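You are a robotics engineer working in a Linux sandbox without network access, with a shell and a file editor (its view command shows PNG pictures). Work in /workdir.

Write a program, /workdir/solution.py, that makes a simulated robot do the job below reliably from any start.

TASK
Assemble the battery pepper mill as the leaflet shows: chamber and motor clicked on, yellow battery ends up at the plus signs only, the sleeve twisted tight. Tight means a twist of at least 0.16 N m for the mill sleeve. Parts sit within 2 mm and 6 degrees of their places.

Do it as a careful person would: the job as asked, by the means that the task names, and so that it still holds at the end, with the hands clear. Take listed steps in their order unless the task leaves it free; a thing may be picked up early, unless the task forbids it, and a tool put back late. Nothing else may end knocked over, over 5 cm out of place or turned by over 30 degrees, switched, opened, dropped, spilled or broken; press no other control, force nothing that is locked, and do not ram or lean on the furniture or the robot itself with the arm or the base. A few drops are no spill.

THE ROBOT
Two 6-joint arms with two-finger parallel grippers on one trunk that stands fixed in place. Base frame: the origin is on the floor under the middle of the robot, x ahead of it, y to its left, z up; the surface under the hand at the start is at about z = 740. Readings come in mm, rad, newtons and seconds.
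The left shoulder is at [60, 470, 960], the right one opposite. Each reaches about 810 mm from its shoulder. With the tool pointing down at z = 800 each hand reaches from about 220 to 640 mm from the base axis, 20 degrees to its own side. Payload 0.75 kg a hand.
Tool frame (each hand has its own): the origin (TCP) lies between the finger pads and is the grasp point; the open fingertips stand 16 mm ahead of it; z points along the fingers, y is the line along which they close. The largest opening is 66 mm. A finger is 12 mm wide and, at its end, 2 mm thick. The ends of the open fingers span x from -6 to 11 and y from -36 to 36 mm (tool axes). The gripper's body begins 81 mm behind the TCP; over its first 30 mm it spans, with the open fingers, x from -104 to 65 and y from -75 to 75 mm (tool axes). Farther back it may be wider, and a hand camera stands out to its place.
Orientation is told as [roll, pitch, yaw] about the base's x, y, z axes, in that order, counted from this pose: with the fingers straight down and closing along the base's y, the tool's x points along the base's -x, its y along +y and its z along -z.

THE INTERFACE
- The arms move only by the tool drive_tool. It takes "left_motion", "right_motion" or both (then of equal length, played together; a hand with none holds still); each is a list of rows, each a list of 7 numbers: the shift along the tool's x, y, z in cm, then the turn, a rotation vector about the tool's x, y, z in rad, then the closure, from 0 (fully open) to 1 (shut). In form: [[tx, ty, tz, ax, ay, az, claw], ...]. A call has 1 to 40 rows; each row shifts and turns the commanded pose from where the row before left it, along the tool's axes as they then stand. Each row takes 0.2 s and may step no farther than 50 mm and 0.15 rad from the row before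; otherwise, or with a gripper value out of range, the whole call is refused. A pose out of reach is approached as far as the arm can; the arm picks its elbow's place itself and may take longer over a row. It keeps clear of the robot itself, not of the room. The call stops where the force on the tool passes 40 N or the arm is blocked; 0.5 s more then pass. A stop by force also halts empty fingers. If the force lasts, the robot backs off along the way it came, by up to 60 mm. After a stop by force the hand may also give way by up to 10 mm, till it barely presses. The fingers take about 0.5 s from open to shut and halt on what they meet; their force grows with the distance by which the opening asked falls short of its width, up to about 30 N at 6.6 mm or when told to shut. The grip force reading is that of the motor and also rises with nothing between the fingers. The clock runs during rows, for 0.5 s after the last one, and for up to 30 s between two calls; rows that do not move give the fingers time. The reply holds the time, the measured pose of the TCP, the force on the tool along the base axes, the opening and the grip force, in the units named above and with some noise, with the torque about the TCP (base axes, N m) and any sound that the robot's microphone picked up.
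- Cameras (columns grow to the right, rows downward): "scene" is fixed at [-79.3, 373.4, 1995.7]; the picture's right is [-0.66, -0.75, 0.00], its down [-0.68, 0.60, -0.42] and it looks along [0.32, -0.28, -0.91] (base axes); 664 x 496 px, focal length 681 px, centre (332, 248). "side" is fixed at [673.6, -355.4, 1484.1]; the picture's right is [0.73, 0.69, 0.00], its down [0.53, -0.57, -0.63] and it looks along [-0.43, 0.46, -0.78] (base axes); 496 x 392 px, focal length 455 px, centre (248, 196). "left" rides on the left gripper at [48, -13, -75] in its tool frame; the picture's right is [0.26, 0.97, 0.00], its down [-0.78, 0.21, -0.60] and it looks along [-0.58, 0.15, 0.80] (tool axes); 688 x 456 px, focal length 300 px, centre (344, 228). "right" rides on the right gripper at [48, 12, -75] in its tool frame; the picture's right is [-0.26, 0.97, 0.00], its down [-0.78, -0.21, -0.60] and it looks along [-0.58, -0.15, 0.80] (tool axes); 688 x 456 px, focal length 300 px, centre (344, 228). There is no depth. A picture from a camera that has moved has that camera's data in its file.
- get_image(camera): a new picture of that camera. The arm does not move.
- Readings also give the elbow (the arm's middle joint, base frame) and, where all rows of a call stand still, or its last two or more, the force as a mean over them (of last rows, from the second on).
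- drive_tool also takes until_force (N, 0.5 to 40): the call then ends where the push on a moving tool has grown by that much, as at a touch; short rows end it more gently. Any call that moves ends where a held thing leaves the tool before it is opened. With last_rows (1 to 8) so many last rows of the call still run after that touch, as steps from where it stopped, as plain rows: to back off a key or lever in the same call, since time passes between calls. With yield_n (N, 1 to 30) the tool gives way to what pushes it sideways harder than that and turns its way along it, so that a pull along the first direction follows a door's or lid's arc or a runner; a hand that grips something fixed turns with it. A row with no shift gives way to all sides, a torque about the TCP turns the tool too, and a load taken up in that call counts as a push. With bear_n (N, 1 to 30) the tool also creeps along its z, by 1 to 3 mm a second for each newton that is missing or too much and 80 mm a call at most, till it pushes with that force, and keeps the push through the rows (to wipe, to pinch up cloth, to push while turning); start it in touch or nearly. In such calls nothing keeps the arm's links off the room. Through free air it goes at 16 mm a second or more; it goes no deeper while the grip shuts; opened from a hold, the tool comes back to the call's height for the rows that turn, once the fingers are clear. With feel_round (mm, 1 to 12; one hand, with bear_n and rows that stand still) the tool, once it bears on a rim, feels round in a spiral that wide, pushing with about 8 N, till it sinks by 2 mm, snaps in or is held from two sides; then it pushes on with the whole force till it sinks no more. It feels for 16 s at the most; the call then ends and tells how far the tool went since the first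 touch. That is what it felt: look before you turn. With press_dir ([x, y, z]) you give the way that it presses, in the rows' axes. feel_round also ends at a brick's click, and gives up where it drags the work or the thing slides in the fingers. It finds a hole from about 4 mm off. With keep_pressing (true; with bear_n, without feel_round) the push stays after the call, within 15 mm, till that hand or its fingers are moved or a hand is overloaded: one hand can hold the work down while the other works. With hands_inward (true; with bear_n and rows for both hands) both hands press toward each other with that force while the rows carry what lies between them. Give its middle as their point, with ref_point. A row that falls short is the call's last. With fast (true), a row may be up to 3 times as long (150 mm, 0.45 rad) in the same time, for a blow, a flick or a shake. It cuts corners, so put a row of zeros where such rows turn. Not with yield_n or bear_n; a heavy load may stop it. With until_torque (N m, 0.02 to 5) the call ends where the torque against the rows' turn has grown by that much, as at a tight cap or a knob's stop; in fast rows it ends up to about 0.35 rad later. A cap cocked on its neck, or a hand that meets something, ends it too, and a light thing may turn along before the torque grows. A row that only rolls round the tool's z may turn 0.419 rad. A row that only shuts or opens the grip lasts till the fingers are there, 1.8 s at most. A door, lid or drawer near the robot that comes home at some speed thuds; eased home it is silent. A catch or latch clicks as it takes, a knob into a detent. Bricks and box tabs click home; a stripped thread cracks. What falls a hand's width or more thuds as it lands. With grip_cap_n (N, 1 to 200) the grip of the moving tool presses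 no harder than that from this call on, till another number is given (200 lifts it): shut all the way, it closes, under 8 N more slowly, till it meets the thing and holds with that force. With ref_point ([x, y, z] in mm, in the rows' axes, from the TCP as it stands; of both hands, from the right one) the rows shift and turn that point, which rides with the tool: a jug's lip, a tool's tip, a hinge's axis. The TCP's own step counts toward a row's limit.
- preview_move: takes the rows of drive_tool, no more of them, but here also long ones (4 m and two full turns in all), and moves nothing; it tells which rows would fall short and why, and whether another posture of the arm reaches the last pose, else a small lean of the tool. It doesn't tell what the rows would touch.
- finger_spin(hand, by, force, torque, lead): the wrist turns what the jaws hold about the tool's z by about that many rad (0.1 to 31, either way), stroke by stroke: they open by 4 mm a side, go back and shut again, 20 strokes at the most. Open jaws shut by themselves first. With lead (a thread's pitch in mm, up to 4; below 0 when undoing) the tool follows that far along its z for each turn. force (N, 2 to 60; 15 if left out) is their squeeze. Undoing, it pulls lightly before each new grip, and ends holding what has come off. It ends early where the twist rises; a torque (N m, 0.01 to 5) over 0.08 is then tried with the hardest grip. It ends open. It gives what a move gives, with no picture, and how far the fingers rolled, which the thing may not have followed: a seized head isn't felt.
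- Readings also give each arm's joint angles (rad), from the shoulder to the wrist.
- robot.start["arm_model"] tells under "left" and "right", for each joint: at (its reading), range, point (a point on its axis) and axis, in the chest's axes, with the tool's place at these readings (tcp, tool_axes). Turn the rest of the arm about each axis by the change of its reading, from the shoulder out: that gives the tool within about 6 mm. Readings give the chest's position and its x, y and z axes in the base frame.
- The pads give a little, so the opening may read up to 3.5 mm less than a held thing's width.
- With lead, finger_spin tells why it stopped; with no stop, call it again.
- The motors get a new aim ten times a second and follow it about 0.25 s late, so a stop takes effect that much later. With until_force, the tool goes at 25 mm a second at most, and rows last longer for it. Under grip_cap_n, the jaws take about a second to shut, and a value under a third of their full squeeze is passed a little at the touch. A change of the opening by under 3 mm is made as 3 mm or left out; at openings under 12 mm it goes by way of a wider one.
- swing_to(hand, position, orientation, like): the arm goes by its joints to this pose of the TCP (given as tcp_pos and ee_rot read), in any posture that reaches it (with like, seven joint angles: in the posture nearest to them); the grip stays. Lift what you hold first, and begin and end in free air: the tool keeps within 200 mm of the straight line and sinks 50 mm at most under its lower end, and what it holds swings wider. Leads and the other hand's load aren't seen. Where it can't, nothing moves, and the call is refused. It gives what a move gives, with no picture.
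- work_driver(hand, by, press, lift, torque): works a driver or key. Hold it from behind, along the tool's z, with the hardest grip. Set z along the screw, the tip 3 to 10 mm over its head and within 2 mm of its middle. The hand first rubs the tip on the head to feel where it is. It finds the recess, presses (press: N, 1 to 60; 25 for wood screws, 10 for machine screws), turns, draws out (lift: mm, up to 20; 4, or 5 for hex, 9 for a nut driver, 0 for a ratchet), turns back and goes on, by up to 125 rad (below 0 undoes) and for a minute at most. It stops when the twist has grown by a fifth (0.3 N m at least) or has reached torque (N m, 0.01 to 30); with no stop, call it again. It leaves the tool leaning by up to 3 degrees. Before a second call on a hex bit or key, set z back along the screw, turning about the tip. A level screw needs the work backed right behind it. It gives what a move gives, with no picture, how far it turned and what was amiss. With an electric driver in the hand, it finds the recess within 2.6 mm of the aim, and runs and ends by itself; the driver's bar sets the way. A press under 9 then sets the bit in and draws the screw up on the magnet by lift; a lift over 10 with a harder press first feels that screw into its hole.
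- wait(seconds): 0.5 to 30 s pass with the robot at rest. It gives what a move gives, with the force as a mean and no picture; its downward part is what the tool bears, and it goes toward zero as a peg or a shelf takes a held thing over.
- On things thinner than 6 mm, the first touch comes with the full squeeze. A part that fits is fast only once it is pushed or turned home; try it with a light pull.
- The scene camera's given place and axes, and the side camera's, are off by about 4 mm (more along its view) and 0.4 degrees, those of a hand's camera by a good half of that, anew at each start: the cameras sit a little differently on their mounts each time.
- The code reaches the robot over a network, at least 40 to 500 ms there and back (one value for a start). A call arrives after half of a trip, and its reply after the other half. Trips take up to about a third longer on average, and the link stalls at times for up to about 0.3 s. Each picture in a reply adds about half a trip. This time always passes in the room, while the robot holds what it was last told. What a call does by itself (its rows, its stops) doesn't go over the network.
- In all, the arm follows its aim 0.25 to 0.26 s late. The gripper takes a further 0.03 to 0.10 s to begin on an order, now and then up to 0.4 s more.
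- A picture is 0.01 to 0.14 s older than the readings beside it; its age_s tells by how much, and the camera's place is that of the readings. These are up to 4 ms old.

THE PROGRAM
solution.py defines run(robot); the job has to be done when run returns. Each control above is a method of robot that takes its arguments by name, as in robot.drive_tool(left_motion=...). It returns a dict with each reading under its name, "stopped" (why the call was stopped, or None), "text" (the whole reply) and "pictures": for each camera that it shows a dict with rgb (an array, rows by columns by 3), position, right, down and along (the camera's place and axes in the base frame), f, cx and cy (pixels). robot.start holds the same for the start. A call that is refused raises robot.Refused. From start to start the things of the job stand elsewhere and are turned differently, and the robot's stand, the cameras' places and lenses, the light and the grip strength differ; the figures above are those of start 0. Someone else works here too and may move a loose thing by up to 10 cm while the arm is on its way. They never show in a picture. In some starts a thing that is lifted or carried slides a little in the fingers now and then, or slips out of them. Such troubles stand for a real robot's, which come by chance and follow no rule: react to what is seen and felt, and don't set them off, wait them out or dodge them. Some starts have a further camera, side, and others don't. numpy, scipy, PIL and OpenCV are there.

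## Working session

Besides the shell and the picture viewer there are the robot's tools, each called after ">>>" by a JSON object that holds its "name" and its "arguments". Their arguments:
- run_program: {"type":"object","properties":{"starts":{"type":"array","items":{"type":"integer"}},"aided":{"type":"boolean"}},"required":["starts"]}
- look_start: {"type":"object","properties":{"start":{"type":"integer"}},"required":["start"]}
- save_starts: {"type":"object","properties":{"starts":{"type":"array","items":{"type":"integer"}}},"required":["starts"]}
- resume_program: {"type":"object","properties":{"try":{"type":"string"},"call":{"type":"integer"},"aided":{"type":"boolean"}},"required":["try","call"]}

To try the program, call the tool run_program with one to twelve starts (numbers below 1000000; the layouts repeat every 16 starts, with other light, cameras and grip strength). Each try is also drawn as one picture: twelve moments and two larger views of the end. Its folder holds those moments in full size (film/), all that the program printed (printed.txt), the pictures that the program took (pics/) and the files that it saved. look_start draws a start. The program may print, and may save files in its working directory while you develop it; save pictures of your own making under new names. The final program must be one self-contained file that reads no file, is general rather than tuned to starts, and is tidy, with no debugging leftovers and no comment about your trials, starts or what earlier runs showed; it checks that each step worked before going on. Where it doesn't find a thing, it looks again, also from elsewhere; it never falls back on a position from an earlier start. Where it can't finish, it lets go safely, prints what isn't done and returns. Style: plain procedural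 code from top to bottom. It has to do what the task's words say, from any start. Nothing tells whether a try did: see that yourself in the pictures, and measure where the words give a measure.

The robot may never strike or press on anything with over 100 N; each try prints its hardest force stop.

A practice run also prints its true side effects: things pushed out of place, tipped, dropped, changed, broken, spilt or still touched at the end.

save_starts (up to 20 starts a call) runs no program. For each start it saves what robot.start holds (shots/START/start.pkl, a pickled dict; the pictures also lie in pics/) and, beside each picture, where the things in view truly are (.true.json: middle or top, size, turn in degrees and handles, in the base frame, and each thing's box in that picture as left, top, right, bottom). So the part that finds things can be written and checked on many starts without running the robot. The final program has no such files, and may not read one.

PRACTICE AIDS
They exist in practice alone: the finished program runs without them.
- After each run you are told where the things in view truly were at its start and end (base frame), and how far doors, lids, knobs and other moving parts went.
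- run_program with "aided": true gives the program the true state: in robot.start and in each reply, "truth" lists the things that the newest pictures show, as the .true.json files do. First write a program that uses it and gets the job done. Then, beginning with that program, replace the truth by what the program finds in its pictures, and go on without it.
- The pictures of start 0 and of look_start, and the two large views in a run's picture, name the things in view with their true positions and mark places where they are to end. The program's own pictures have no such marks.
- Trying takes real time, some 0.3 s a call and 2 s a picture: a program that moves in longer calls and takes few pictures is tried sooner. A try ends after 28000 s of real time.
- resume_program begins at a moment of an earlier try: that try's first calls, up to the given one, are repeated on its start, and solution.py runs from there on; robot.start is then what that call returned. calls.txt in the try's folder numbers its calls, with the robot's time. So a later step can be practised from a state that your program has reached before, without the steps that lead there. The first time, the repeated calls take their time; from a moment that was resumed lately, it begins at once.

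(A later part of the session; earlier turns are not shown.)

```bash
cd /workdir; cat dev/src/g_find.py dev/src/h_plan.py dev/src/i_look.py
```

```text
# ---------------------------------------------------------------- finding things on the table

AREA_LOW, AREA_HIGH = np.array([160.0, -480.0]), np.array([740.0, 600.0])
CELL = 2.0
STANDING = (FOOT, RING, SHAFT, CHAMBER)


def mean_colours(views, points, colours):
    """How like each colour some points look, on average over the pictures that show them."""
    flat = points.reshape(-1, 3).astype(np.float32)
    total, count = np.zeros((len(flat), len(colours)), np.float32), np.full(len(flat), len(views) / 30, np.float32)
    for view in views:
        pixels, depth = project(view, flat)
        index = np.flatnonzero(in_picture(view, pixels, depth))
        columns, rows = np.rint(pixels[index]).astype(int).T
        clear = covered_pixels(view, WORLD.stands)[rows, columns] == 0
        total[index[clear]] += np.dstack([layers(view)[c] for c in colours])[rows[clear], columns[clear]]
        count[index[clear]] += 1
    return {c: (total[:, i] / count / 255).reshape(points.shape[:-1]) for i, c in enumerate(colours)}


def find_stands(views):
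    """The leaflets that stand facing the robot, each from a plane of printed points and the paper along it."""
    rng, stands = np.random.default_rng(0), []
    points = WORLD.landmarks[WORLD.landmarks[:, 2] > TABLE + 40]
    WORLD.stands = []
    while len(points) >= 12:
        a, b, c = points[rng.integers(len(points), size=(3, 600))]
        normals = unit(np.cross(b - a, c - a) + 1e-9)
        on_plane = np.abs(normals @ points.T - (normals * a).sum(axis=1, keepdims=True)) < 3
        on_plane &= np.abs(normals @ heading(np.pi, 0.5))[:, None] > 0.88
        chosen = on_plane[on_plane.sum(axis=1).argmax()]
        printed, points = points[chosen], points[~chosen]
        if len(printed) < 12 or np.ptp(printed[:, 2]) < 60:
            break
        centre = np.median(printed, axis=0)
        normal = np.linalg.svd(printed - printed.mean(axis=0), full_matrices=False)[2][2]
        normal *= np.sign(normal[2])
        across = unit(np.cross(UP, normal))
        rising = np.cross(normal, across) / np.cross(normal, across)[2]
        base = centre - normal * np.dot(centre - printed.mean(axis=0), normal) + (TABLE - centre[2]) * rising
        spots = np.arange(-450.0, 450.0, 5)
        paper = mean_colours(views, base + spots[:, None, None] * across
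                             + np.arange(8.0, 40, 4)[:, None] * rising, ['pale'])['pale'].mean(axis=1) > 0.45
        known = np.percentile((printed - base) @ across, [3, 97])
        between = (spots > known[0] - 3) & (spots < known[1] + 3)
        print('DEV stand', len(printed), normal, base.round(), paper[between].mean())  # DEV
        if paper[between].mean() > 0.4:
            runs = ndimage.label(ndimage.binary_closing(paper | between, np.ones(7)))[0]
            ends = spots[runs == runs[np.abs(spots - known.mean()).argmin()]][[0, -1]] + [-5, 5]
            ridge = max(printed[:, 2].max() + 15 - TABLE, 265) * rising
            stands.append(hull([base + end * across + step for end in ends
                                for step in (-10 * rising, ridge, ridge * [2, 2, 0] - 10 * UP)]))
            points = points[solid_distance(stands[-1], points) > 15]
    WORLD.stands = stands


def cells(points):
    """Indices into the height map."""
    index = np.clip((points[..., :2] - AREA_LOW) / CELL + 0.5, 0, np.array(WORLD.floor.shape) - 1).astype(int)
    return index[..., 0], index[..., 1]


def grid_points(low, high, step, heights):
    return np.stack(np.meshgrid(np.arange(low[0], high[0], step), np.arange(low[1], high[1], step), heights,
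                                indexing='ij'), axis=-1)


def find_boards(views):
    """The height map of the table with the boards on it."""
    wood = mean_colours(views, grid_points(AREA_LOW, AREA_HIGH, CELL, [BOARD])[:, :, 0], ['board'])['board']
    wood = cv2.morphologyEx(cv2.morphologyEx((wood > 0.4).astype(np.uint8), cv2.MORPH_CLOSE, np.ones((5, 5))),
                            cv2.MORPH_OPEN, np.ones((7, 7)))
    boards = np.zeros_like(wood)
    for outline in cv2.findContours(wood, cv2.RETR_EXTERNAL, cv2.CHAIN_APPROX_SIMPLE)[0]:
        box = cv2.boxPoints(cv2.minAreaRect(outline))
        filled = cv2.contourArea(outline) > 0.7 * cv2.contourArea(box)
        if cv2.contourArea(outline) * CELL ** 2 > 80 * 80:
            cv2.fillPoly(boards, [np.rint(box).astype(np.int32) if filled else outline], 1)
    WORLD.floor = np.where(cv2.dilate(boards, np.ones((3, 3))) > 0, BOARD, TABLE)


def note_cradle(part):
    """A battery that lies on a board lies between four posts. They replace those noted there before."""
    centre, along = middle(part), part.rot[:, 2]
    if part.shape is BATTERY and abs(centre[2] - BOARD - 7) < 4:
        WORLD.posts = [post for post in WORLD.posts if norm(post.corners.mean(axis=0) - centre) > 29]
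        WORLD.posts += [hull([centre + a * i * along + b * j * np.cross(UP, along) + c * UP
                              for a in (13, 18.5) for b in (7.5, 13) for c in (-9, 2)])
                        for i in (1, -1) for j in (1, -1)]


def colour_volume(views, low, high, voxel):
    points = grid_points(low, high, voxel, TABLE + voxel * np.arange(0.5, 24 if voxel > 5 else 20))
    return Record(points=points, voxel=voxel,
                  colours=mean_colours(views, points, ['red', 'green', 'yellow', 'steel', 'dark']))


def take_out(volume, part):
    """Removes the colour that a known part accounts for."""
    local = (volume.points - part.pos) @ part.rot
    within = ((np.hypot(local[..., 0], local[..., 1]) < part.shape.radius + 4)
              & (np.abs(local[..., 2] - part.shape.height / 2) < part.shape.height / 2 + 4))
    for colour in volume.colours.values():
        colour[within] = 0


def upright_to(axes):
    """Rotations that take the z axis to these directions."""
    return about(2, np.arctan2(axes[..., 1], axes[..., 0])) @ about(1, np.arccos(axes[..., 2].clip(-1, 1)))


def resting_height(shape, axes):
    """How high a part's middle lies over its lowest point."""
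    rise = axes[..., 2, None]
    return (shape.corners[:, 0] * np.sqrt(1 - rise.clip(-1, 1) ** 2)
            - (shape.corners[:, 1] - shape.height / 2) * rise).max(axis=-1)


def at_rest(shape, centres, axes):
    """The middles of parts with these axes, once they are set down on the table and the boards."""
    down = unit(axes * axes[:, 2:] - UP + [1e-6, 0, 0])
    heights = np.linspace(-0.5, 0.5, 7) * shape.height
    underside = (centres * [1, 1, 0])[:, None] + heights[:, None] * axes[:, None] + 0.9 * shape.radius * down[:, None]
    return np.c_[centres[:, :2], (WORLD.floor[cells(underside)] - underside[..., 2]).max(axis=1)]


def colour_guesses(shape, volume, count):
    """Likely resting poses of a part: its colours have to fill it and to end at its surface."""
    rng = np.random.default_rng(0)
    cloud = rng.uniform(-1, 1, (40000, 3)) * (np.array([shape.radius, shape.radius, shape.height / 2]) + 12)
    heights = cloud[:, 2] + shape.height / 2
    gaps = shape_distance(shape, np.c_[cloud[:, :2], heights])
    outside = np.abs(cloud[:, 2]) > shape.height / 2
    outside |= norm(cloud[:, :2]) > shape.radius * (shape is not SHAFT)
    fields = [np.maximum.reduce([volume.colours[c] for c in zone[0]]) for zone in shape.zones]
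    either = np.maximum.reduce(fields)
    insides = [cloud[(gaps < 0) & (heights > low) & (heights < high)][:40] for _, low, high in shape.zones]
    shell = cloud[outside & (gaps > 5) & (gaps < 12)][:60]

    def scores(centres, axes):
        centres = at_rest(shape, centres, axes)
        start, turns = centres[:, None] - volume.points[0, 0, 0], upright_to(axes)

        def values(field, points):
            index = np.rint((start + points @ turns.transpose(0, 2, 1)) / volume.voxel).astype(int)
            return field[tuple(np.clip(index, 0, np.array(field.shape) - 1).transpose(2, 0, 1))]
        raised = centres[:, 2] - WORLD.floor[cells(centres)] - resting_height(shape, np.rint(axes * UP))
        return (np.prod([values(*zone).mean(axis=1) for zone in zip(fields, insides)], axis=0) ** (1 / len(fields))
                - 0.7 * np.sqrt((values(either, shell) ** 2).mean(axis=1)) - 0.015 * raised.clip(min=0))

    size = max(2, int(1.3 * shape.radius / volume.voxel))
    peaks = ndimage.uniform_filter(fields[0], size)[:, :, 1:int(45 / volume.voxel)].max(axis=2)
    seeds = volume.points[:, :, 0].reshape(-1, 3)[np.argsort(-peaks.ravel())[:peaks.size // 16]]
    lying = [heading(a) for a in np.arange(16) * np.pi / 8]
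    axes = np.array([UP, -UP] + lying + [unit(UP + 0.45 * way) for way in lying[::2]])
    table = np.array([scores(seeds, np.tile(axis, (len(seeds), 1))) for axis in axes])
    best, starts = table.max(axis=0), []
    for _ in range(40):
        i = best.argmax()
        starts += [np.r_[seeds[i], axes[k]] for k in (0, 1, *np.argsort(-table[2:, i])[:5] + 2)]
        best[norm(seeds - seeds[i]) < 6 + shape.radius / 2] = -1
    centres, axes = np.hsplit(np.array(starts), 2)
    value, upright = scores(centres, axes), np.abs(axes[:, 2]) > 0.99
    for step in 0.96 ** np.arange(60):
        tried = (centres + step * (2 + shape.height / 10) * rng.normal(size=centres.shape),
                 unit(axes + 0.14 * step * rng.normal(size=axes.shape) * [1, 1, 0.3] * ~upright[:, None]))
        gain = scores(*tried)
        better = gain > value
        for kept, new in zip((centres, axes, value), tried + (gain,)):
            kept[better] = new[better]
    centres, guesses = at_rest(shape, centres, axes), []
    rank = value + 0.08 * (axes[:, 2] > 0.99 if shape in STANDING else np.abs(axes[:, 2]) < 0.2)
    while len(guesses) < count and rank.max() > 0.05:
        i = rank.argmax()
        guesses.append(new_part(shape, centres[i] - axes[i] * shape.height / 2, upright_to(axes[i])))
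        guesses[-1].colour = value[i]
        near = norm(centres - centres[i]) < 10 + shape.height / 4
        rank[near] -= np.where(axes[near] @ axes[i] > 0.93, 1, 0.04)
    return guesses


def best_views(part, views, others, count=8):
    """The pictures that show most of a part, and from nearest."""
    cloud = middle(part) + 0.6 * part.shape.radius * np.vstack([np.eye(3), -np.eye(3)])
    worth = [visible(view, cloud, others).mean() / norm(view.pos - middle(part)) for view in views]
    return [views[i] for i in np.argsort(worth)[::-1][:count] if worth[i] > 0]


def flipped(part):
    rot = part.rot @ about(0, np.pi)
    return new_part(part.shape, middle(part) - rot[:, 2] * part.shape.height / 2, rot)


def is_resting(part):
    return TABLE - 4 < middle(part)[2] - resting_height(part.shape, part.rot[:, 2]) < BOARD + 4


def candidates(shape, volume, views, known):
    """Matches for a part that is not among the known ones, the likeliest first."""
    found = []
    for guess in colour_guesses(shape, volume, 24):
        near, swing = best_views(guess, views, known), 3.0 / max(shape.height / 2, shape.radius + 5)
        if not near:
            continue
        fit_part(guess, near, max(2.5, shape.height / 25), swing, known, starts=50)
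        twins = [guess]
        if guess.score > 0.12 and shape is not BATTERY:
            twins.append(flipped(guess))
            if shape.height > 2.5 * shape.radius:
                twins += [new_part(shape, twin.pos + way * shape.height / 9 * twin.rot[:, 2], twin.rot)
                          for twin in twins for way in (1, -1)]
            for twin in twins:
                fit_part(twin, near, 2.5, swing, known)
        part = max(twins, key=lambda twin: twin.score * twin.support ** 0.5 * is_resting(twin))
        part.worth = part.score * min(part.support / 150, 1) + 0.2 * guess.colour
        print('DEV guess', shape.name, middle(part), part.rot[:, 2], '%.2f %.2f %d' % (part.score, guess.colour, part.support), [(round(t.score, 2), t.support) for t in twins]) if LOUD > 2 else 0  # DEV
        if is_resting(part):
            found.append(part)
            if part.worth > (0.78 if shape is RING else 0.52):
                break
    return sorted(found, key=lambda part: -part.worth)


# ---------------------------------------------------------------- keeping clear of things

TRUNK = [hull([(x, y, z) for y in span for x, z in ((-200, 500), (-200, top), (back, top), (192, ledge), (192, 500))])
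         for span, back, top, ledge in (((-340, 340), 90, 960, 848), ((330, 620), 135, 1020, 900),
                                        ((-620, -330), 135, 1020, 900))]
LINK = convex([(-30, -40, 40, -40, 40), (330, -40, 40, -40, 40)], 400)
TRAVEL_GAP = 20.0


def arm_solids(hand, q):
    """A hand and its forearm as convex solids, each with the frame that it is given in."""
    _, joints, pos, rot = chain(hand, q)
    solids = [(solid, pos, rot) for solid in BODY]
    for side in (1, -1):
        solids += [(solid, pos + side * ARM[hand].width / 2 * rot[:, 1], rot * [1, side, 1]) for solid in FINGER]
    for start, end in (joints[1:3], joints[2:4]):
        solids.append((LINK, start, upright_to(unit(end - start))))
    return solids


def clearance(hand, q, width=None, load=None, ignore=(), other=None, aloft=False):
    """The smallest gap between an arm and anything else, for each of some postures.

    The load is the part in the hand, if it is to count; other is the posture of the other arm.
    Aloft, the gap to the table counts for less, so that ways lead high over whatever lies there.
    """
    q, width = np.atleast_2d(q), ARM[hand].width if width is None else width
    finger = np.concatenate([solid.skin for solid in FINGER + [PAD]]) + [0, width / 2, 0]
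    local = [finger, finger * [1, -1, 1]] + [solid.skin for solid in BODY]
    local = np.concatenate(local + ([load.pos + load.shape.skin @ load.rot.T] if load else []))
    _, joints, pos, rot = chain(hand, q)
    forearm = joints[:, 2, None] + np.linspace(0, 1, 8)[:, None] * (joints[:, 3] - joints[:, 2])[:, None]
    points = np.concatenate([pos[:, None] + local @ rot.transpose(0, 2, 1), forearm], axis=1).astype(np.float32)
    padding = np.r_[ramp(local[:, 2], -20, -70) * 6, np.full(8, 42.0)]
    gap = (points[..., 2] - WORLD.floor[cells(points)] - padding) * (0.3 if aloft else 1) + padding
    partner = OTHER[hand]
    things = [(solid, np.zeros(3), np.eye(3)) for solid in WORLD.stands + WORLD.posts + TRUNK]
    things += arm_solids(partner, posture(partner) if other is None else other)
    things += [(part.shape, *world_pose(part)) for part in WORLD.parts if part.hand != hand and part not in ignore]
    low, high = points.min(axis=1) - 70, points.max(axis=1) + 70
    for thing, origin, axes in things:
        round_part = hasattr(thing, 'field')
        corners = origin + (thing.skin if round_part else thing.corners) @ axes.T
        near = np.all((low < corners.max(axis=0)) & (high > corners.min(axis=0)), axis=1)
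        distance = shape_distance if round_part else solid_distance
        gap[near] = np.minimum(gap[near], distance(thing, (points[near] - origin) @ axes))
    return (gap - padding).min(axis=1)


def sweep(a, b):
    """About how far the gripper's parts go between two postures."""
    return norm((b - a) * [500, 500, 450, 250, 300, 110])


def plan_path(hand, goal):
    """Postures to pass through on the way to the goal: two random trees, grown until they meet, or None."""
    ends, load = np.array([posture(hand), goal]), ARM[hand].held
    end_gaps = clearance(hand, ends, load=load, aloft=True)

    def free_share(a, b):
        line = np.linspace(a, b, int(sweep(a, b) / 14) + 2)
        needed = (end_gaps - 1.5 + 0.06 * sweep(line[:, None], ends)).min(axis=1).clip(max=TRAVEL_GAP)
        for first in range(0, len(line), 24):
            blocked = clearance(hand, line[first:first + 24], load=load, aloft=True) < needed[first:first + 24]
            if blocked.any():
                return max(first + blocked.argmax() - 2, 0) / (len(line) - 1)
        return 1.0

    def grow(tree, target):
        branch = min(tree, key=lambda b: sweep(b[-1], target))
        share = free_share(branch[-1], target)
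        if share > 0:
            tree.append(branch + [branch[-1] + share * (target - branch[-1])])
        return share

    rng, trees = WORLD.rng, [[[ends[0]]], [[ends[1]]]]
    if free_share(*ends) == 1:
        return [goal]
    for attempt in range(300):
        side = attempt % 2
        target = ends[side] + rng.random() * (ends[1 - side] - ends[side]) * (attempt % 4 > 1)
        target = target + (0.3 + attempt / 100) * rng.normal([0, -0.7, 0, 0, 0, 0], [0.5, 0.4, 0.5, 0.5, 0.5, 0.5])
        if grow(trees[side], target.clip(JOINT_LOW, JOINT_HIGH)) and grow(trees[1 - side], trees[side][-1][-1]) == 1:
            path, short = trees[0][-1] + trees[1][-1][-2::-1], [ends[0]]
            while len(path) > 1:
                skip = next((i for i in range(len(path) - 1, 1, -1) if free_share(path[0], path[i]) == 1), 1)
                path = path[skip:]
                short.append(path[0])
            return short[1:]
    return None


def take_path(hand, path):
    for via in path:
        follow(hand, [via])
    print('DEV arrived', hand, len(path), (tool_pose(hand)[0] - forward(hand, path[-1])[0]).round(1), np.degrees(norm(turn_vector(tool_pose(hand)[1] @ forward(hand, path[-1])[1].T))).round(1), (1000 * (posture(hand) - path[-1])).round(), path[-1]) if LOUD > 2 else 0  # DEV


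def travel(hand, goal):
    """Takes an arm to a posture through free air."""
    path = plan_path(hand, goal)
    if not path:
        raise Trouble(f'there is no free way for the {hand} hand')
    take_path(hand, path)


def parked(hand):
    return mirrored_posture(hand, PARKING)


def park(hand):
    if sweep(posture(hand), parked(hand)) > 40:
        travel(hand, parked(hand))


def line_to(hand, pos, rot, spacing=12.0):
    """Postures along the straight line from the tool's present pose to this one."""
    q, (start, axes), path = posture(hand), tool_pose(hand), []
    swing = turn_vector(rot @ axes.T)
    for share in np.linspace(0, 1, int(max(norm(pos - start), 150 * norm(swing)) / spacing) + 2)[1:]:
        q = posture_near(hand, start + share * (pos - start), turn(share * swing) @ axes, q)
        path.append(q)
    return path


def shift_hand(hand, shift):
    """A straight move that keeps the tool's orientation."""
    pos, rot = tool_pose(hand)
    follow(hand, line_to(hand, pos + shift, rot), fine=True)


def withdraw(hand):
    """Takes a hand that is close to something away from it: upward with a load, else where there is most room."""
    load = ARM[hand].held
    for _ in range(6):
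        if clearance(hand, posture(hand), load=load)[0] > 12:
            break
        pos, rot = tool_pose(hand)
        ways = [UP] if load else [-rot[:, 2], UP]
        shift_hand(hand, 25 * max(ways, key=lambda way: clearance(hand, line_to(hand, pos + 25 * way, rot)).mean()))


def glide(hand, pos, rot, point, way):
    """Advances a point of the tool along a line to its place in this pose, in short, corrected steps.

    Tells how far short of it the tool has stayed. Where something blocks it, it takes the push off again.
    """
    arm = ARM[hand]
    lag, friction, unloaded, waited = 0.0, 6.0, arm.command, 0
    for _ in range(90):
        miss = pose_error(hand, pos, rot, point)[0]
        left = miss @ way
        aside, step = miss - left * way, min(left, np.clip(left / 4, 1.5, 8.0))
        TRACE.append('%.1f(%.1f,%.1f|%.0f)' % (left, norm(aside), lag, -arm.force @ way))  # DEV
        if left < 0.4:
            break
        if norm(aside) > 2.5 and waited < 4:
            nudge(hand, point, 0.6 * aside, rot)
            waited += 1
            continue
        nudge(hand, point, step * way + 0.5 * aside, rot)
        gained, push = left - pose_error(hand, pos, rot, point)[0] @ way, -arm.force @ way
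        lag = lag + step - gained if gained < 0.4 * step else 0.0
        if lag == 0:
            friction, unloaded = max(push, 0.7 * friction + 0.3 * push), arm.command
        elif lag > 14 or (lag > 2 and push > friction + 3):
            drive(hand, [unloaded])
            break
    print('DEV glide', *TRACE) if LOUD > 1 else 0; TRACE.clear()  # DEV
    return left


# ---------------------------------------------------------------- looking closely

def camera_postures(hand, target, distances):
    """Postures from which a hand's camera sees a point beyond its fingertips."""
    distance, *angles = np.reshape(np.meshgrid(distances, np.arange(0, 360, 20), (0, 15, 30, 50, 70, 90),
                                               (0, 180, 90, -90)), (4, -1))
    rot, (place, axes) = tool_axes(*np.radians(angles)), camera_mount(hand)
    aim = place + distance[:, None] * (axes @ unit(np.array([0, -0.3, 1])))
    q = inverse(hand, target - np.einsum('nij,nj->ni', rot, aim), rot)
    return q[leeway(q) > 0.08]


def planned_view(hand, q):
    """Where a picture in this posture would be taken from."""
    (pos, rot), (place, axes), partner = forward(hand, q), camera_mount(hand, ARM[hand].mount), OTHER[hand]
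    hands = {hand: (pos, rot, ARM[hand].width), partner: (*tool_pose(partner), ARM[partner].width)}
    return Record(camera=hand, pos=pos + rot @ place, rot=rot @ axes, hands=hands, f=300.0,
                  centre=np.array([344, 228]), rgb=np.empty((456, 688, 0)))


def information(eyes, target):
    """How well pictures from these places fix a point, in each direction."""
    sight = eyes - target
    across = np.eye(3) - 0.95 * unit(sight)[..., :, None] * unit(sight)[..., None, :]
    return across * (150 / norm(sight)[..., None, None]) ** 1.5


def whims(count):
    """Small random costs, so that a step that has failed is tried in another way."""
    return 0.15 * min(WORLD.troubles, 3) * WORLD.rng.random(count)


def look_at(hand, points, views=(), ignore=(), distance=130.0, others=(None,), steepest=1.0):
    """A picture of some points, from where it adds most to the views at hand; None if there is no such place.

    The parts to ignore hide nothing. The arm stays clear of the other one in each of the other postures.
    """
    target, parts = points.mean(axis=0), [part for part in WORLD.parts if part not in ignore]
    if ARM[hand].width < FULL_OPENING - 3 and not ARM[hand].held:
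        set_opening(hand, FULL_OPENING)
    known = 0.03 * np.eye(3) + sum(information(view.pos, target) * visible(view, points, parts).mean()
                                   for view in views)
    q = camera_postures(hand, target, distance * np.array([1, 1.3, 1.7, 2.3]))
    pos, rot = forward(hand, q)
    eyes = pos + rot @ camera_mount(hand)[0]
    gains = information(eyes, target)
    costs = sweep(q, posture(hand)) / 2500 + 6 * (unit(eyes - target)[:, 2] - steepest).clip(min=0) + whims(len(q))
    hopes, choices = np.log(np.linalg.det(known + gains)) - costs, []
    for i in np.argsort(-hopes):
        if len(choices) > 2 and hopes[i] < max(choices)[0]:
            break
        if all(clearance(hand, q[i], load=ARM[hand].held, other=other)[0] > 22 for other in others):
            share = visible(planned_view(hand, q[i]), points, parts).mean()
            if share > 0.3:
                choices.append((np.log(np.linalg.det(known + share ** 2 * gains[i])) - costs[i], i))
    for _, i in sorted(choices, reverse=True)[:3]:
        path = plan_path(hand, q[i])
        if path:
            take_path(hand, path)
            return steady_look(hand)
    return None


def steady_look(hand):
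    pause()
    return look(hand)


def skin_points(part):
    pos, rot = world_pose(part)
    return pos + part.shape.skin[::len(part.shape.skin) // 30 + 1] @ rot.T


def inspect(hand, part, count, views=()):
    """Takes more close pictures of a part."""
    views = list(views)
    for _ in range(count):
        view = look_at(hand, skin_points(part), views, [part], 110 + 0.5 * part.shape.height, steepest=0.9)
        views += [view] if view else []
    return views
```

```bash
cd /workdir; cat dev/src/j_grip.py dev/src/k_pick.py
```

```text
# ---------------------------------------------------------------- the mill

# The parts in the order of the leaflet, each battery with its well.
ORDER = [(FOOT, 0), (RING, 0), (SHAFT, 0), (CHAMBER, 0), (MOTOR, 0),
         (BATTERY, 0), (BATTERY, 1), (BATTERY, 2), (BATTERY, 3), (SLEEVE, 0)]
# For each part: the height of its lower end over the foot's, and the heights over that at which it first
# has to be in line, at which it meets its opening, and to which it has to come while it is held.
SEATS = {RING: (25, 16, 16, 11), SHAFT: (25, 16, 16, 0), CHAMBER: (34.2, 49, 7, 0), MOTOR: (72, 11, 7, 0),
         BATTERY: (141, 39, 36, 30), SLEEVE: (86, 113, 91, 0)}
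THREAD_LENGTH = 3.0


def on_mill(shape):
    return next((part for part in WORLD.mill if part.shape is shape), None)


def seat_for(shape, well=0):
    """Where a part belongs on the mill. The batteries for the minus wells go in upside down."""
    foot, (height, clear, entry, release) = WORLD.mill[0], SEATS[shape]
    pos = foot.pos + (height + (well > 1) * shape.height) * foot.rot[:, 2]
    if shape is BATTERY:
        pos = pos + (on_mill(MOTOR) or foot).rot @ (WELLS[well] * [1, 1, 0])
    seat = new_part(shape, pos, foot.rot @ about(0, np.pi * (well > 1)))
    seat.clear, seat.hover, seat.entry, seat.release = clear, clear + 25, entry, release
    return seat


# ---------------------------------------------------------------- choosing a grip

WIDTH = {FOOT: 52, RING: 26, SHAFT: 11, CHAMBER: 52, MOTOR: 45.6, BATTERY: 14, SLEEVE: 52}
# For each part: the heights at which it may be held, and how far ahead of the TCP that point may then lie.
GRIPS = {FOOT: ((21,), (5,)), RING: ((13,), (11.5,)), SHAFT: ((35.5,), (11, 14)), CHAMBER: ((35,), (5,)),
         MOTOR: ((62, 80), (4, 10)), BATTERY: ((25.2, 22.2, 28.2), (11.8, 13.5)), SLEEVE: ((85, 105), (4, 10))}
AZIMUTHS = np.radians(np.arange(0, 360, 10))


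def opening_for(shape):
    return min(WIDTH[shape] + 24, FULL_OPENING)


def new_grip(shape, lean, roll, height, reach):
    """A way to hold a part, as its pose in the tool frame. At lean 0 the fingers come from over its top."""
    rot = tool_axes(0.0, np.pi / 2 - lean, roll)
    grip = new_part(shape, [0, 0, reach] - height * rot[2], rot.T)
    grip.reach = reach
    return grip


def grips(shape):
    """All ways to hold a part, each with how well it is liked."""
    heights, reaches = GRIPS[shape]
    for lean, roll, height, reach in itertools.product(np.radians(np.arange(0, 181, 15)), (0, np.pi), heights, reaches):
        grip = new_grip(shape, lean, roll, height, reach)
        skin = grip.pos + shape.skin @ grip.rot.T
        if min(solid_distance(solid, skin).min() for solid in BODY) > 8 and (lean > 0 or roll == 0):
            yield (1 - 0.1 * lean) * (1 if reach == reaches[0] else 0.5), grip


def stand_off(grip):
    """How far the hand has to draw back for its fingertips to be well clear of the part."""
    skin = grip.pos + grip.shape.skin @ grip.rot.T
    return FINGERTIP - skin[np.abs(skin[:, 0]) < 20, 2].min(initial=grip.reach) + 24


def way_out(grip, rot):
    """The shift that takes open fingers clear of a part that they have put on the mill."""
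    return 40 * UP if grip.shape is BATTERY else -stand_off(grip) * rot[..., 2]


def tool_poses(grip, pos, rot):
    """Poses of the tool that go with a grip and the part's pose, turned all round the part's axis."""
    axes = rot @ about(2, AZIMUTHS) @ grip.rot.T
    return pos - axes @ grip.pos, axes


def ease(hand, pos, rot, shifts):
    """How comfortably (up to 1) the arm takes tool poses and these shifts from them, and the postures."""
    q = np.array([inverse(hand, pos + shift, rot) for shift in [0] + shifts])
    comfort = np.minimum(ramp(leeway(q), 0.03, 0.3), ramp(q[..., 2], 0.45, 1.0)).min(axis=0)
    return np.where(np.abs(q - q[0]).max(axis=(0, 2)) < 0.9, comfort, 0), q


def roominess(hand, postures, limits, width, ignore):
    """From 0 to 1: how the gaps round an arm in some postures compare with the least and the ample ones."""
    gaps = [clearance(hand, q, width, ignore=ignore, other=parked(OTHER[hand])) for q in postures]
    return np.sqrt(np.minimum.reduce([ramp(gap, *limit) for gap, limit in zip(gaps, limits)]))


def table_options(hand, grip, place, ignore, least=0.0):
    """For each azimuth: how good a grip is to take a part from a place, or to set it down there (0: no good).

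    Also gives the postures at the place, drawn back from it, and lifted.
    """
    pos, rot = tool_poses(grip, place.pos, upright_to(place.rot[:, 2]))
    value, q = ease(hand, pos, rot, [-stand_off(grip) * rot[..., 2], 40 * UP])
    value *= ramp(-rot[:, 2, 2], 0, 0.4) * (1 - ramp(np.abs(rot[:, 2, 1]), 0.1, 0.7))
    good = value > least
    value[~good] = 0
    if good.any():
        value[good] *= roominess(hand, [q[0, good], q[:2, good].mean(axis=0), q[1, good]],
                                 [(1, 8), (3, 10), (8, 18)], opening_for(grip.shape), ignore)
    return value, q


def seat_options(hand, grip, seat, ignore, least=0.0):
    """For each azimuth: how good a grip is to bring a part to its seat.

    Also gives the postures at the seat, hovering over it, and drawn away from it.
    """
    pos, rot = tool_poses(grip, seat.pos + seat.release * UP, seat.rot)
    value, q = ease(hand, pos, rot, [(seat.hover - seat.release) * UP, way_out(grip, rot)])
    good = value > least
    value[~good] = 0
    if good.any():
        # A finger may come to rest on a battery that is already in.
        tightest = (-5.5, 2) if grip.shape is BATTERY else (0.5, 6)
        value[good] *= roominess(hand, q[:, good], [tightest, (8, 18), (5, 15)], WIDTH[grip.shape] + 5, ignore)
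    return value, q


def takes(part, ignore):
    """The ways to get a part into a hand, the best first: (value, hand, grip)."""
    if part.hand:
        return [(1.0, part.hand, part)]
    ways = [(liking * table_options(hand, grip, part, ignore)[0].max(), hand, grip)
            for liking, grip in grips(part.shape) for hand in HANDS]
    return sorted((way for way in ways if way[0] > 0), key=lambda way: -way[0])


def best_way(ways, options, goal, ignore, least=0.0):
    """Of some ways to take a part, the best one that also brings it to a goal: (value, hand, grip)."""
    best = (least, None, None)
    for value, hand, grip in ways:
        if value > best[0]:
            value *= options(hand, grip, goal, ignore, best[0] / value)[0].max()
            best = max(best, (value, hand, grip), key=lambda way: way[0])
    return best


def choose(hand, value, q, task):
    """The best of the options that the arm can get to; it goes there. Gives the option's index."""
    worth = value * (1 - whims(len(value))) - np.nan_to_num(sweep(q, posture(hand))) / 20000
    for i in np.argsort(-np.where(value > 0, worth, -9))[:4]:
        path = plan_path(hand, q[i]) if value[i] > 0 else None
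        if path:
            take_path(hand, path)
            return i
    raise Trouble(f'the {hand} hand finds no way to {task}')


# ---------------------------------------------------------------- room on the table

def room_at(points, ignore):
    """The level distance from some points to the nearest thing that stands or lies on the table."""
    things = [part.pos + part.shape.skin @ part.rot.T for part in WORLD.parts if part not in ignore and not part.hand]
    things = np.concatenate(things + [post.corners for post in WORLD.posts] + [np.zeros((1, 3))])
    room = norm(points[..., None, :2] - things[:, :2]).min(axis=-1)
    return np.minimum.reduce([room] + [solid_distance(stand, points) for stand in WORLD.stands])


def level_room(points):
    """The distance from some points to the nearest edge of a board."""
    edges = ndimage.maximum_filter(WORLD.floor, 3) != ndimage.minimum_filter(WORLD.floor, 3)
    return CELL * ndimage.distance_transform_edt(~edges)[cells(points)]


def floor_spots(low, high, step):
    spots = grid_points(low, high, step, [0.0]).reshape(-1, 3)
    spots[:, 2] = WORLD.floor[cells(spots)]
    return spots


def table_places(part):
    """Free, level places to set a part down at, standing or lying."""
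    shape, spots = part.shape, floor_spots((260, -120), (490, 400), 15.0)
    worth = np.minimum(room_at(spots, [part]), 110) + np.minimum(level_room(spots), 15 + shape.height / 2)
    worth -= 0.15 * norm(spots[:, :2] - [360, 80])
    for fixed in WORLD.mill[:1]:
        worth -= (170 - norm(spots - fixed.pos)).clip(min=0)
    for _ in range(6):
        spot = spots[worth.argmax()]
        worth[norm(spots - spot) < 70] = -np.inf
        for axis in [UP] * (shape is not BATTERY) + list(heading(AZIMUTHS[::3], 0 * AZIMUTHS[::3]).T):
            place = new_part(shape, spot + resting_height(shape, axis) * UP - axis * shape.height / 2, upright_to(axis))
            skin = place.pos + shape.skin @ place.rot.T
            if room_at(skin, [part]).min() > 25 and level_room(skin).min() > 6:
                yield place


def stopover(part, onward):
    """The best way to take a part to a place on the table: (value, hand, grip, place).

    Onward is a function that tells how good a place is for going on from there.
    """
    ways, best = takes(part, [part]), (0.0, None, None, None)
    for place in table_places(part) if ways else ():
        value, hand, grip = best_way(ways, table_options, place, [part], best[0])
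        if hand:
            best = max(best, (min(value, onward(place)), hand, grip, place), key=lambda way: way[0])
            if best[0] > min(0.7 * ways[0][0], 0.3):
                break
    return best


TURNER, HOLDER = 'left', 'right'
TURNING_GRIP = new_grip(SLEEVE, 0.0, 0.0, 105, 4)
HOLDING_GRIPS = [new_grip(MOTOR, np.radians(lean), 0.0, 3, 5) for lean in (80, 75, 70)]


def mill_worth(spots):
    """From 0 to 1: how good some spots are for the mill to stand at, for both arms' reach and for room."""
    value = np.ones(len(spots))
    for hand, grip in ((TURNER, TURNING_GRIP), (HOLDER, HOLDING_GRIPS[1])):
        pos, rot = tool_poses(grip, spots[:, None] + SEATS[grip.shape][0] * UP, np.eye(3))
        rot = np.tile(rot, (len(spots), 1, 1))
        comfort = ease(hand, pos.reshape(-1, 3), rot, [-stand_off(grip) * rot[..., 2]])[0]
        value = np.minimum(value, comfort.reshape(len(spots), -1).max(axis=1))
    for part in WORLD.parts:
        if part.shape in (MOTOR, BATTERY, SLEEVE) and part not in WORLD.mill and not part.hand:
            value *= 0.2 + 0.8 * ramp(norm(spots - middle(part)), 80, 100 if part.shape is MOTOR else 125)
    own = WORLD.mill + [part for part in WORLD.parts if part.shape is FOOT]
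    value *= ramp(norm(spots[:, :2] - [340, 100]), 500, 0) * ramp(spots[:, 0], 230, 300)
    return value * ramp(room_at(spots, own), 32, 65) * ramp(level_room(spots), 25, 36)


# ---------------------------------------------------------------- measuring parts

SURE = 0.3
# How far a part may be off, as shifts and turns: in the tool's axes when held, else in those of the base.
IN_HAND = np.array([2.5, 0.5, 2.5, 0.025, 0.1, 0.025])
ON_TABLE = np.array([2.0, 2.0, 1.0, 0.01, 0.01, 0.001])


def others_than(*parts):
    return [part for part in WORLD.parts if part not in parts]


def refit(groups, views, **options):
    """Fits groups of parts to pictures and tells whether they show each group; if not, nothing is moved."""
    before = [(part, part.pos, part.rot) for group, _ in groups for part in group]
    if views:
        fit_groups(groups, views, WORLD.parts, **options)
        if all(any(part.score > SURE and part.support >= 25 for part in group) for group, _ in groups):
            return True
    for part, pos, rot in before:
        part.pos, part.rot = pos, rot
    return False


def yellow_on_top(battery, views):
    """Whether a battery's yellow end is where its model has it."""
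    votes = 0.0
    for view, (height, sign) in itertools.product(views, ((5, -1), (11, -1), (39, 1), (45, 1))):
        pos, rot = world_pose(battery, view)
        toward = unit(np.cross(rot[:, 2], np.cross(view.pos - pos, rot[:, 2])))
        point = (pos + height * rot[:, 2] + 7.5 * toward)[None]
        if visible(view, point, WORLD.parts)[0]:
            pixel = project(view, point)[0][None]
            votes += sign * (sample(layers(view)['yellow'], pixel) - sample(layers(view)['green'], pixel)).sum()
    return votes >= 0


def lose(part):
    WORLD.parts.remove(part)
    raise Trouble(f'the {part.shape.name} is not where it was taken to be')


def examine(hand, part):
    """Fits a loose part to close pictures, trying it upright and the other way round too. Gives the pictures."""
    shape, views, others = part.shape, inspect(hand, part, 2), others_than(part)
    if not views:
        raise Trouble(f'the {hand} hand finds no place from which to see the {shape.name}')
    twins = []
    for start in (part, flipped(part)):
        twins.append(new_part(shape, start.pos, start.rot))
        fit_part(twins[-1], views, 2.5, 0.1, others, starts=50)
        if abs(start.rot[2, 2]) > 0.9:
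            axis = np.sign(start.rot[2, 2]) * UP
            centre = np.r_[middle(part)[:2], WORLD.floor[cells(middle(part))] + shape.height / 2]
            twins.append(new_part(shape, centre - axis * shape.height / 2, aligned(twins[-1].rot, UP, axis)))
            fit_groups([([twins[-1]], ON_TABLE * [1.3, 1.3, 1, 0.6, 0.6, 1])], views, others, starts=50)
    best = max(twins, key=lambda twin: twin.score * twin.support ** 0.5 * (1 + 0.1 * (twin.rot[2, 2] > 0.999)))
    print('DEV examine', shape.name, [(round(float(t.score), 2), int(t.support), round(float(np.degrees(np.arccos(t.rot[2, 2]))))) for t in twins], (middle(best) - middle(part)).round(1), middle(best).round(1))  # DEV
    if best.score < SURE:
        WORLD.decoys += [part] * (not part.examined)
        lose(part)
    part.pos, part.rot, part.examined = best.pos, best.rot, True
    if (shape is RING and part.rot[2, 2] < -0.5) or (shape is BATTERY and not yellow_on_top(part, views)):
        part.pos, part.rot = flipped(part).pos, flipped(part).rot
    return views


def check_hold(hand):
    """Looks how the part lies in the hand."""
    part, view = ARM[hand].held, steady_look(hand)
    if holds(hand, part.shape):
        for scale in (1, 2.5):
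            if refit([([part], IN_HAND * [scale, 1, scale, 1, scale, 1])], [view], starts=60):
                return view
    raise Trouble(f'the {part.shape.name} is not held as it should be')


# ---------------------------------------------------------------- picking up and setting down

def holds(hand, shape):
    return -6 < ARM[hand].width - WIDTH[shape] < 2.5


def centre_on(hand, pos, rot):
    """Brings the middle between the fingers onto that of this pose, so that both touch at once."""
    for _ in range(4):
        aside = pose_error(hand, pos, rot)[0] @ rot * [1, 1, 0]
        TRACE.append('c%.1f,%.1f' % tuple(aside[:2]))  # DEV
        if np.all(np.abs(aside) < [0.9, 0.45, 1]):
            break
        nudge(hand, np.zeros(3), 0.7 * rot @ aside, rot)
    print('DEV centre', *TRACE) if LOUD > 1 else 0; TRACE.clear()  # DEV


def grasp(hand, part, grip, like):
    """Advances the open fingers round a part and shuts them, gently at first."""
    rot = aligned(like, grip.rot[:, 2], part.rot[:, 2])
    pos = part.pos - rot @ grip.pos
    if glide(hand, pos, rot, np.zeros(3), rot[:, 2]) < 3:
        centre_on(hand, pos, rot)
        set_opening(hand, 0.0, grip_cap_n=6)
        set_opening(hand, 0.0, grip_cap_n=200)
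        pause()
        print('DEV closed', part.shape.name, ARM[hand].width, WORLD.reply[hand + '_gripper_force'])  # DEV
        if holds(hand, part.shape):
            return
    open_and_leave(hand, opening_for(part.shape), -stand_off(grip) * rot[:, 2])
    raise Trouble(f'the fingers did not get hold of the {part.shape.name}')


def open_and_leave(hand, width, shift):
    set_opening(hand, width)
    pause()
    shift_hand(hand, shift)


def pick(hand, part, grip, views):
    """Takes a part up from where it lies."""
    value, q = table_options(hand, grip, part, [part])
    set_opening(hand, opening_for(part.shape))
    best = choose(hand, value, q[1], f'take the {part.shape.name}')
    views = views + [steady_look(hand)]
    fit_part(part, views, 1.5, 0.03, WORLD.parts)
    if fit_part(Record(**vars(part)), views[-1:], 1.5, 0.02, others_than(part)) < 0.8 * SURE:
        lose(part)
    grasp(hand, part, grip, forward(hand, q[0, best])[1])
    origin, frame = tool_pose(hand)
    pos, rot = (part.pos - origin) @ frame, frame.T @ part.rot
    along = (grip.reach * UP - pos) @ rot[:, 2]
    pinch, level = (pos + along * rot[:, 2]) * [1, 0, 1], unit(rot[:, 2] * [1, 0, 1])
    part.pos, part.rot, part.reach = pinch - along * level, aligned(rot, UP, level), grip.reach
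    part.hand, ARM[hand].held = hand, part
    shift_hand(hand, 45 * UP)
    withdraw(hand)
    check_hold(hand)


def let_go(hand, width, shift):
    part = ARM[hand].held
    (part.pos, part.rot), part.hand, ARM[hand].held = world_pose(part), None, None
    open_and_leave(hand, width, shift)


def put_down(hand, place):
    """Sets the held part down on the table."""
    part = ARM[hand].held
    value, q = table_options(hand, part, place, [part])
    best = choose(hand, value, q[2], f'set the {part.shape.name} down')
    check_hold(hand)
    rot = aligned(forward(hand, q[0, best])[1], part.rot[:, 2], place.rot[:, 2])
    if glide(hand, place.pos - rot @ part.pos - 2 * UP, rot, middle(part), -UP) > 7:
        raise Trouble(f'something is in the way where the {part.shape.name} is to be set down')
    let_go(hand, opening_for(part.shape), -stand_off(part) * rot[:, 2])


def detours(part, options, goal, least):
    """Moves on the table that open a way from a part to a goal: (value, hand, grip, place, the part to move)."""
    def onward(place, ignore=()):
        return best_way(takes(place, [part, *ignore]), options, goal, [part, *ignore])[0]

    yield stopover(part, onward) + (part,)
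    for other in others_than(part, *WORLD.mill) if not part.hand else ():
        freed = onward(part, [other]) if norm(middle(other) - middle(part)) < 200 else 0
        if freed > least:
            yield stopover(other, lambda place: freed * (norm(middle(place) - middle(part)) > 150)) + (other,)


def get_hold(part, options, goal):
    """Takes a part with a grip that brings it to a goal, and gives the hand.

    Where there is no good grip, it moves the part or one that is in the way instead, and gives None.
    """
    def plan():
        return best_way(takes(part, [part]), options, goal, [part])

    views = []
    if not part.hand:
        hand = plan()[1] or ('left' if part.pos[1] > 0 else 'right')
        park(OTHER[hand])
        views = examine(hand, part)
    value, hand, grip = plan()
    print('DEV plan', part.shape.name, round(value, 2), hand, grip and (round(np.degrees(np.arccos(-grip.rot[2, 2]))), grip.reach), WORLD.reply['t'])  # DEV
    place, moved = None, part
    if value < 0.08:
        detour = max(detours(part, options, goal, 2 * value), key=lambda way: way[0])
        print('DEV detour', detour[0], detour[1], detour[3] and middle(detour[3]), detour[4].shape.name)  # DEV
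        if detour[0] > 2 * value:
            value, hand, grip, place, moved = detour
    if not hand:
        raise Trouble(f'there is no way to take the {part.shape.name} to its place')
    park(OTHER[hand])
    if not moved.hand:
        pick(hand, moved, grip, views if moved is part else examine(hand, moved))
    if place:
        put_down(hand, place)
    return None if place else hand
```

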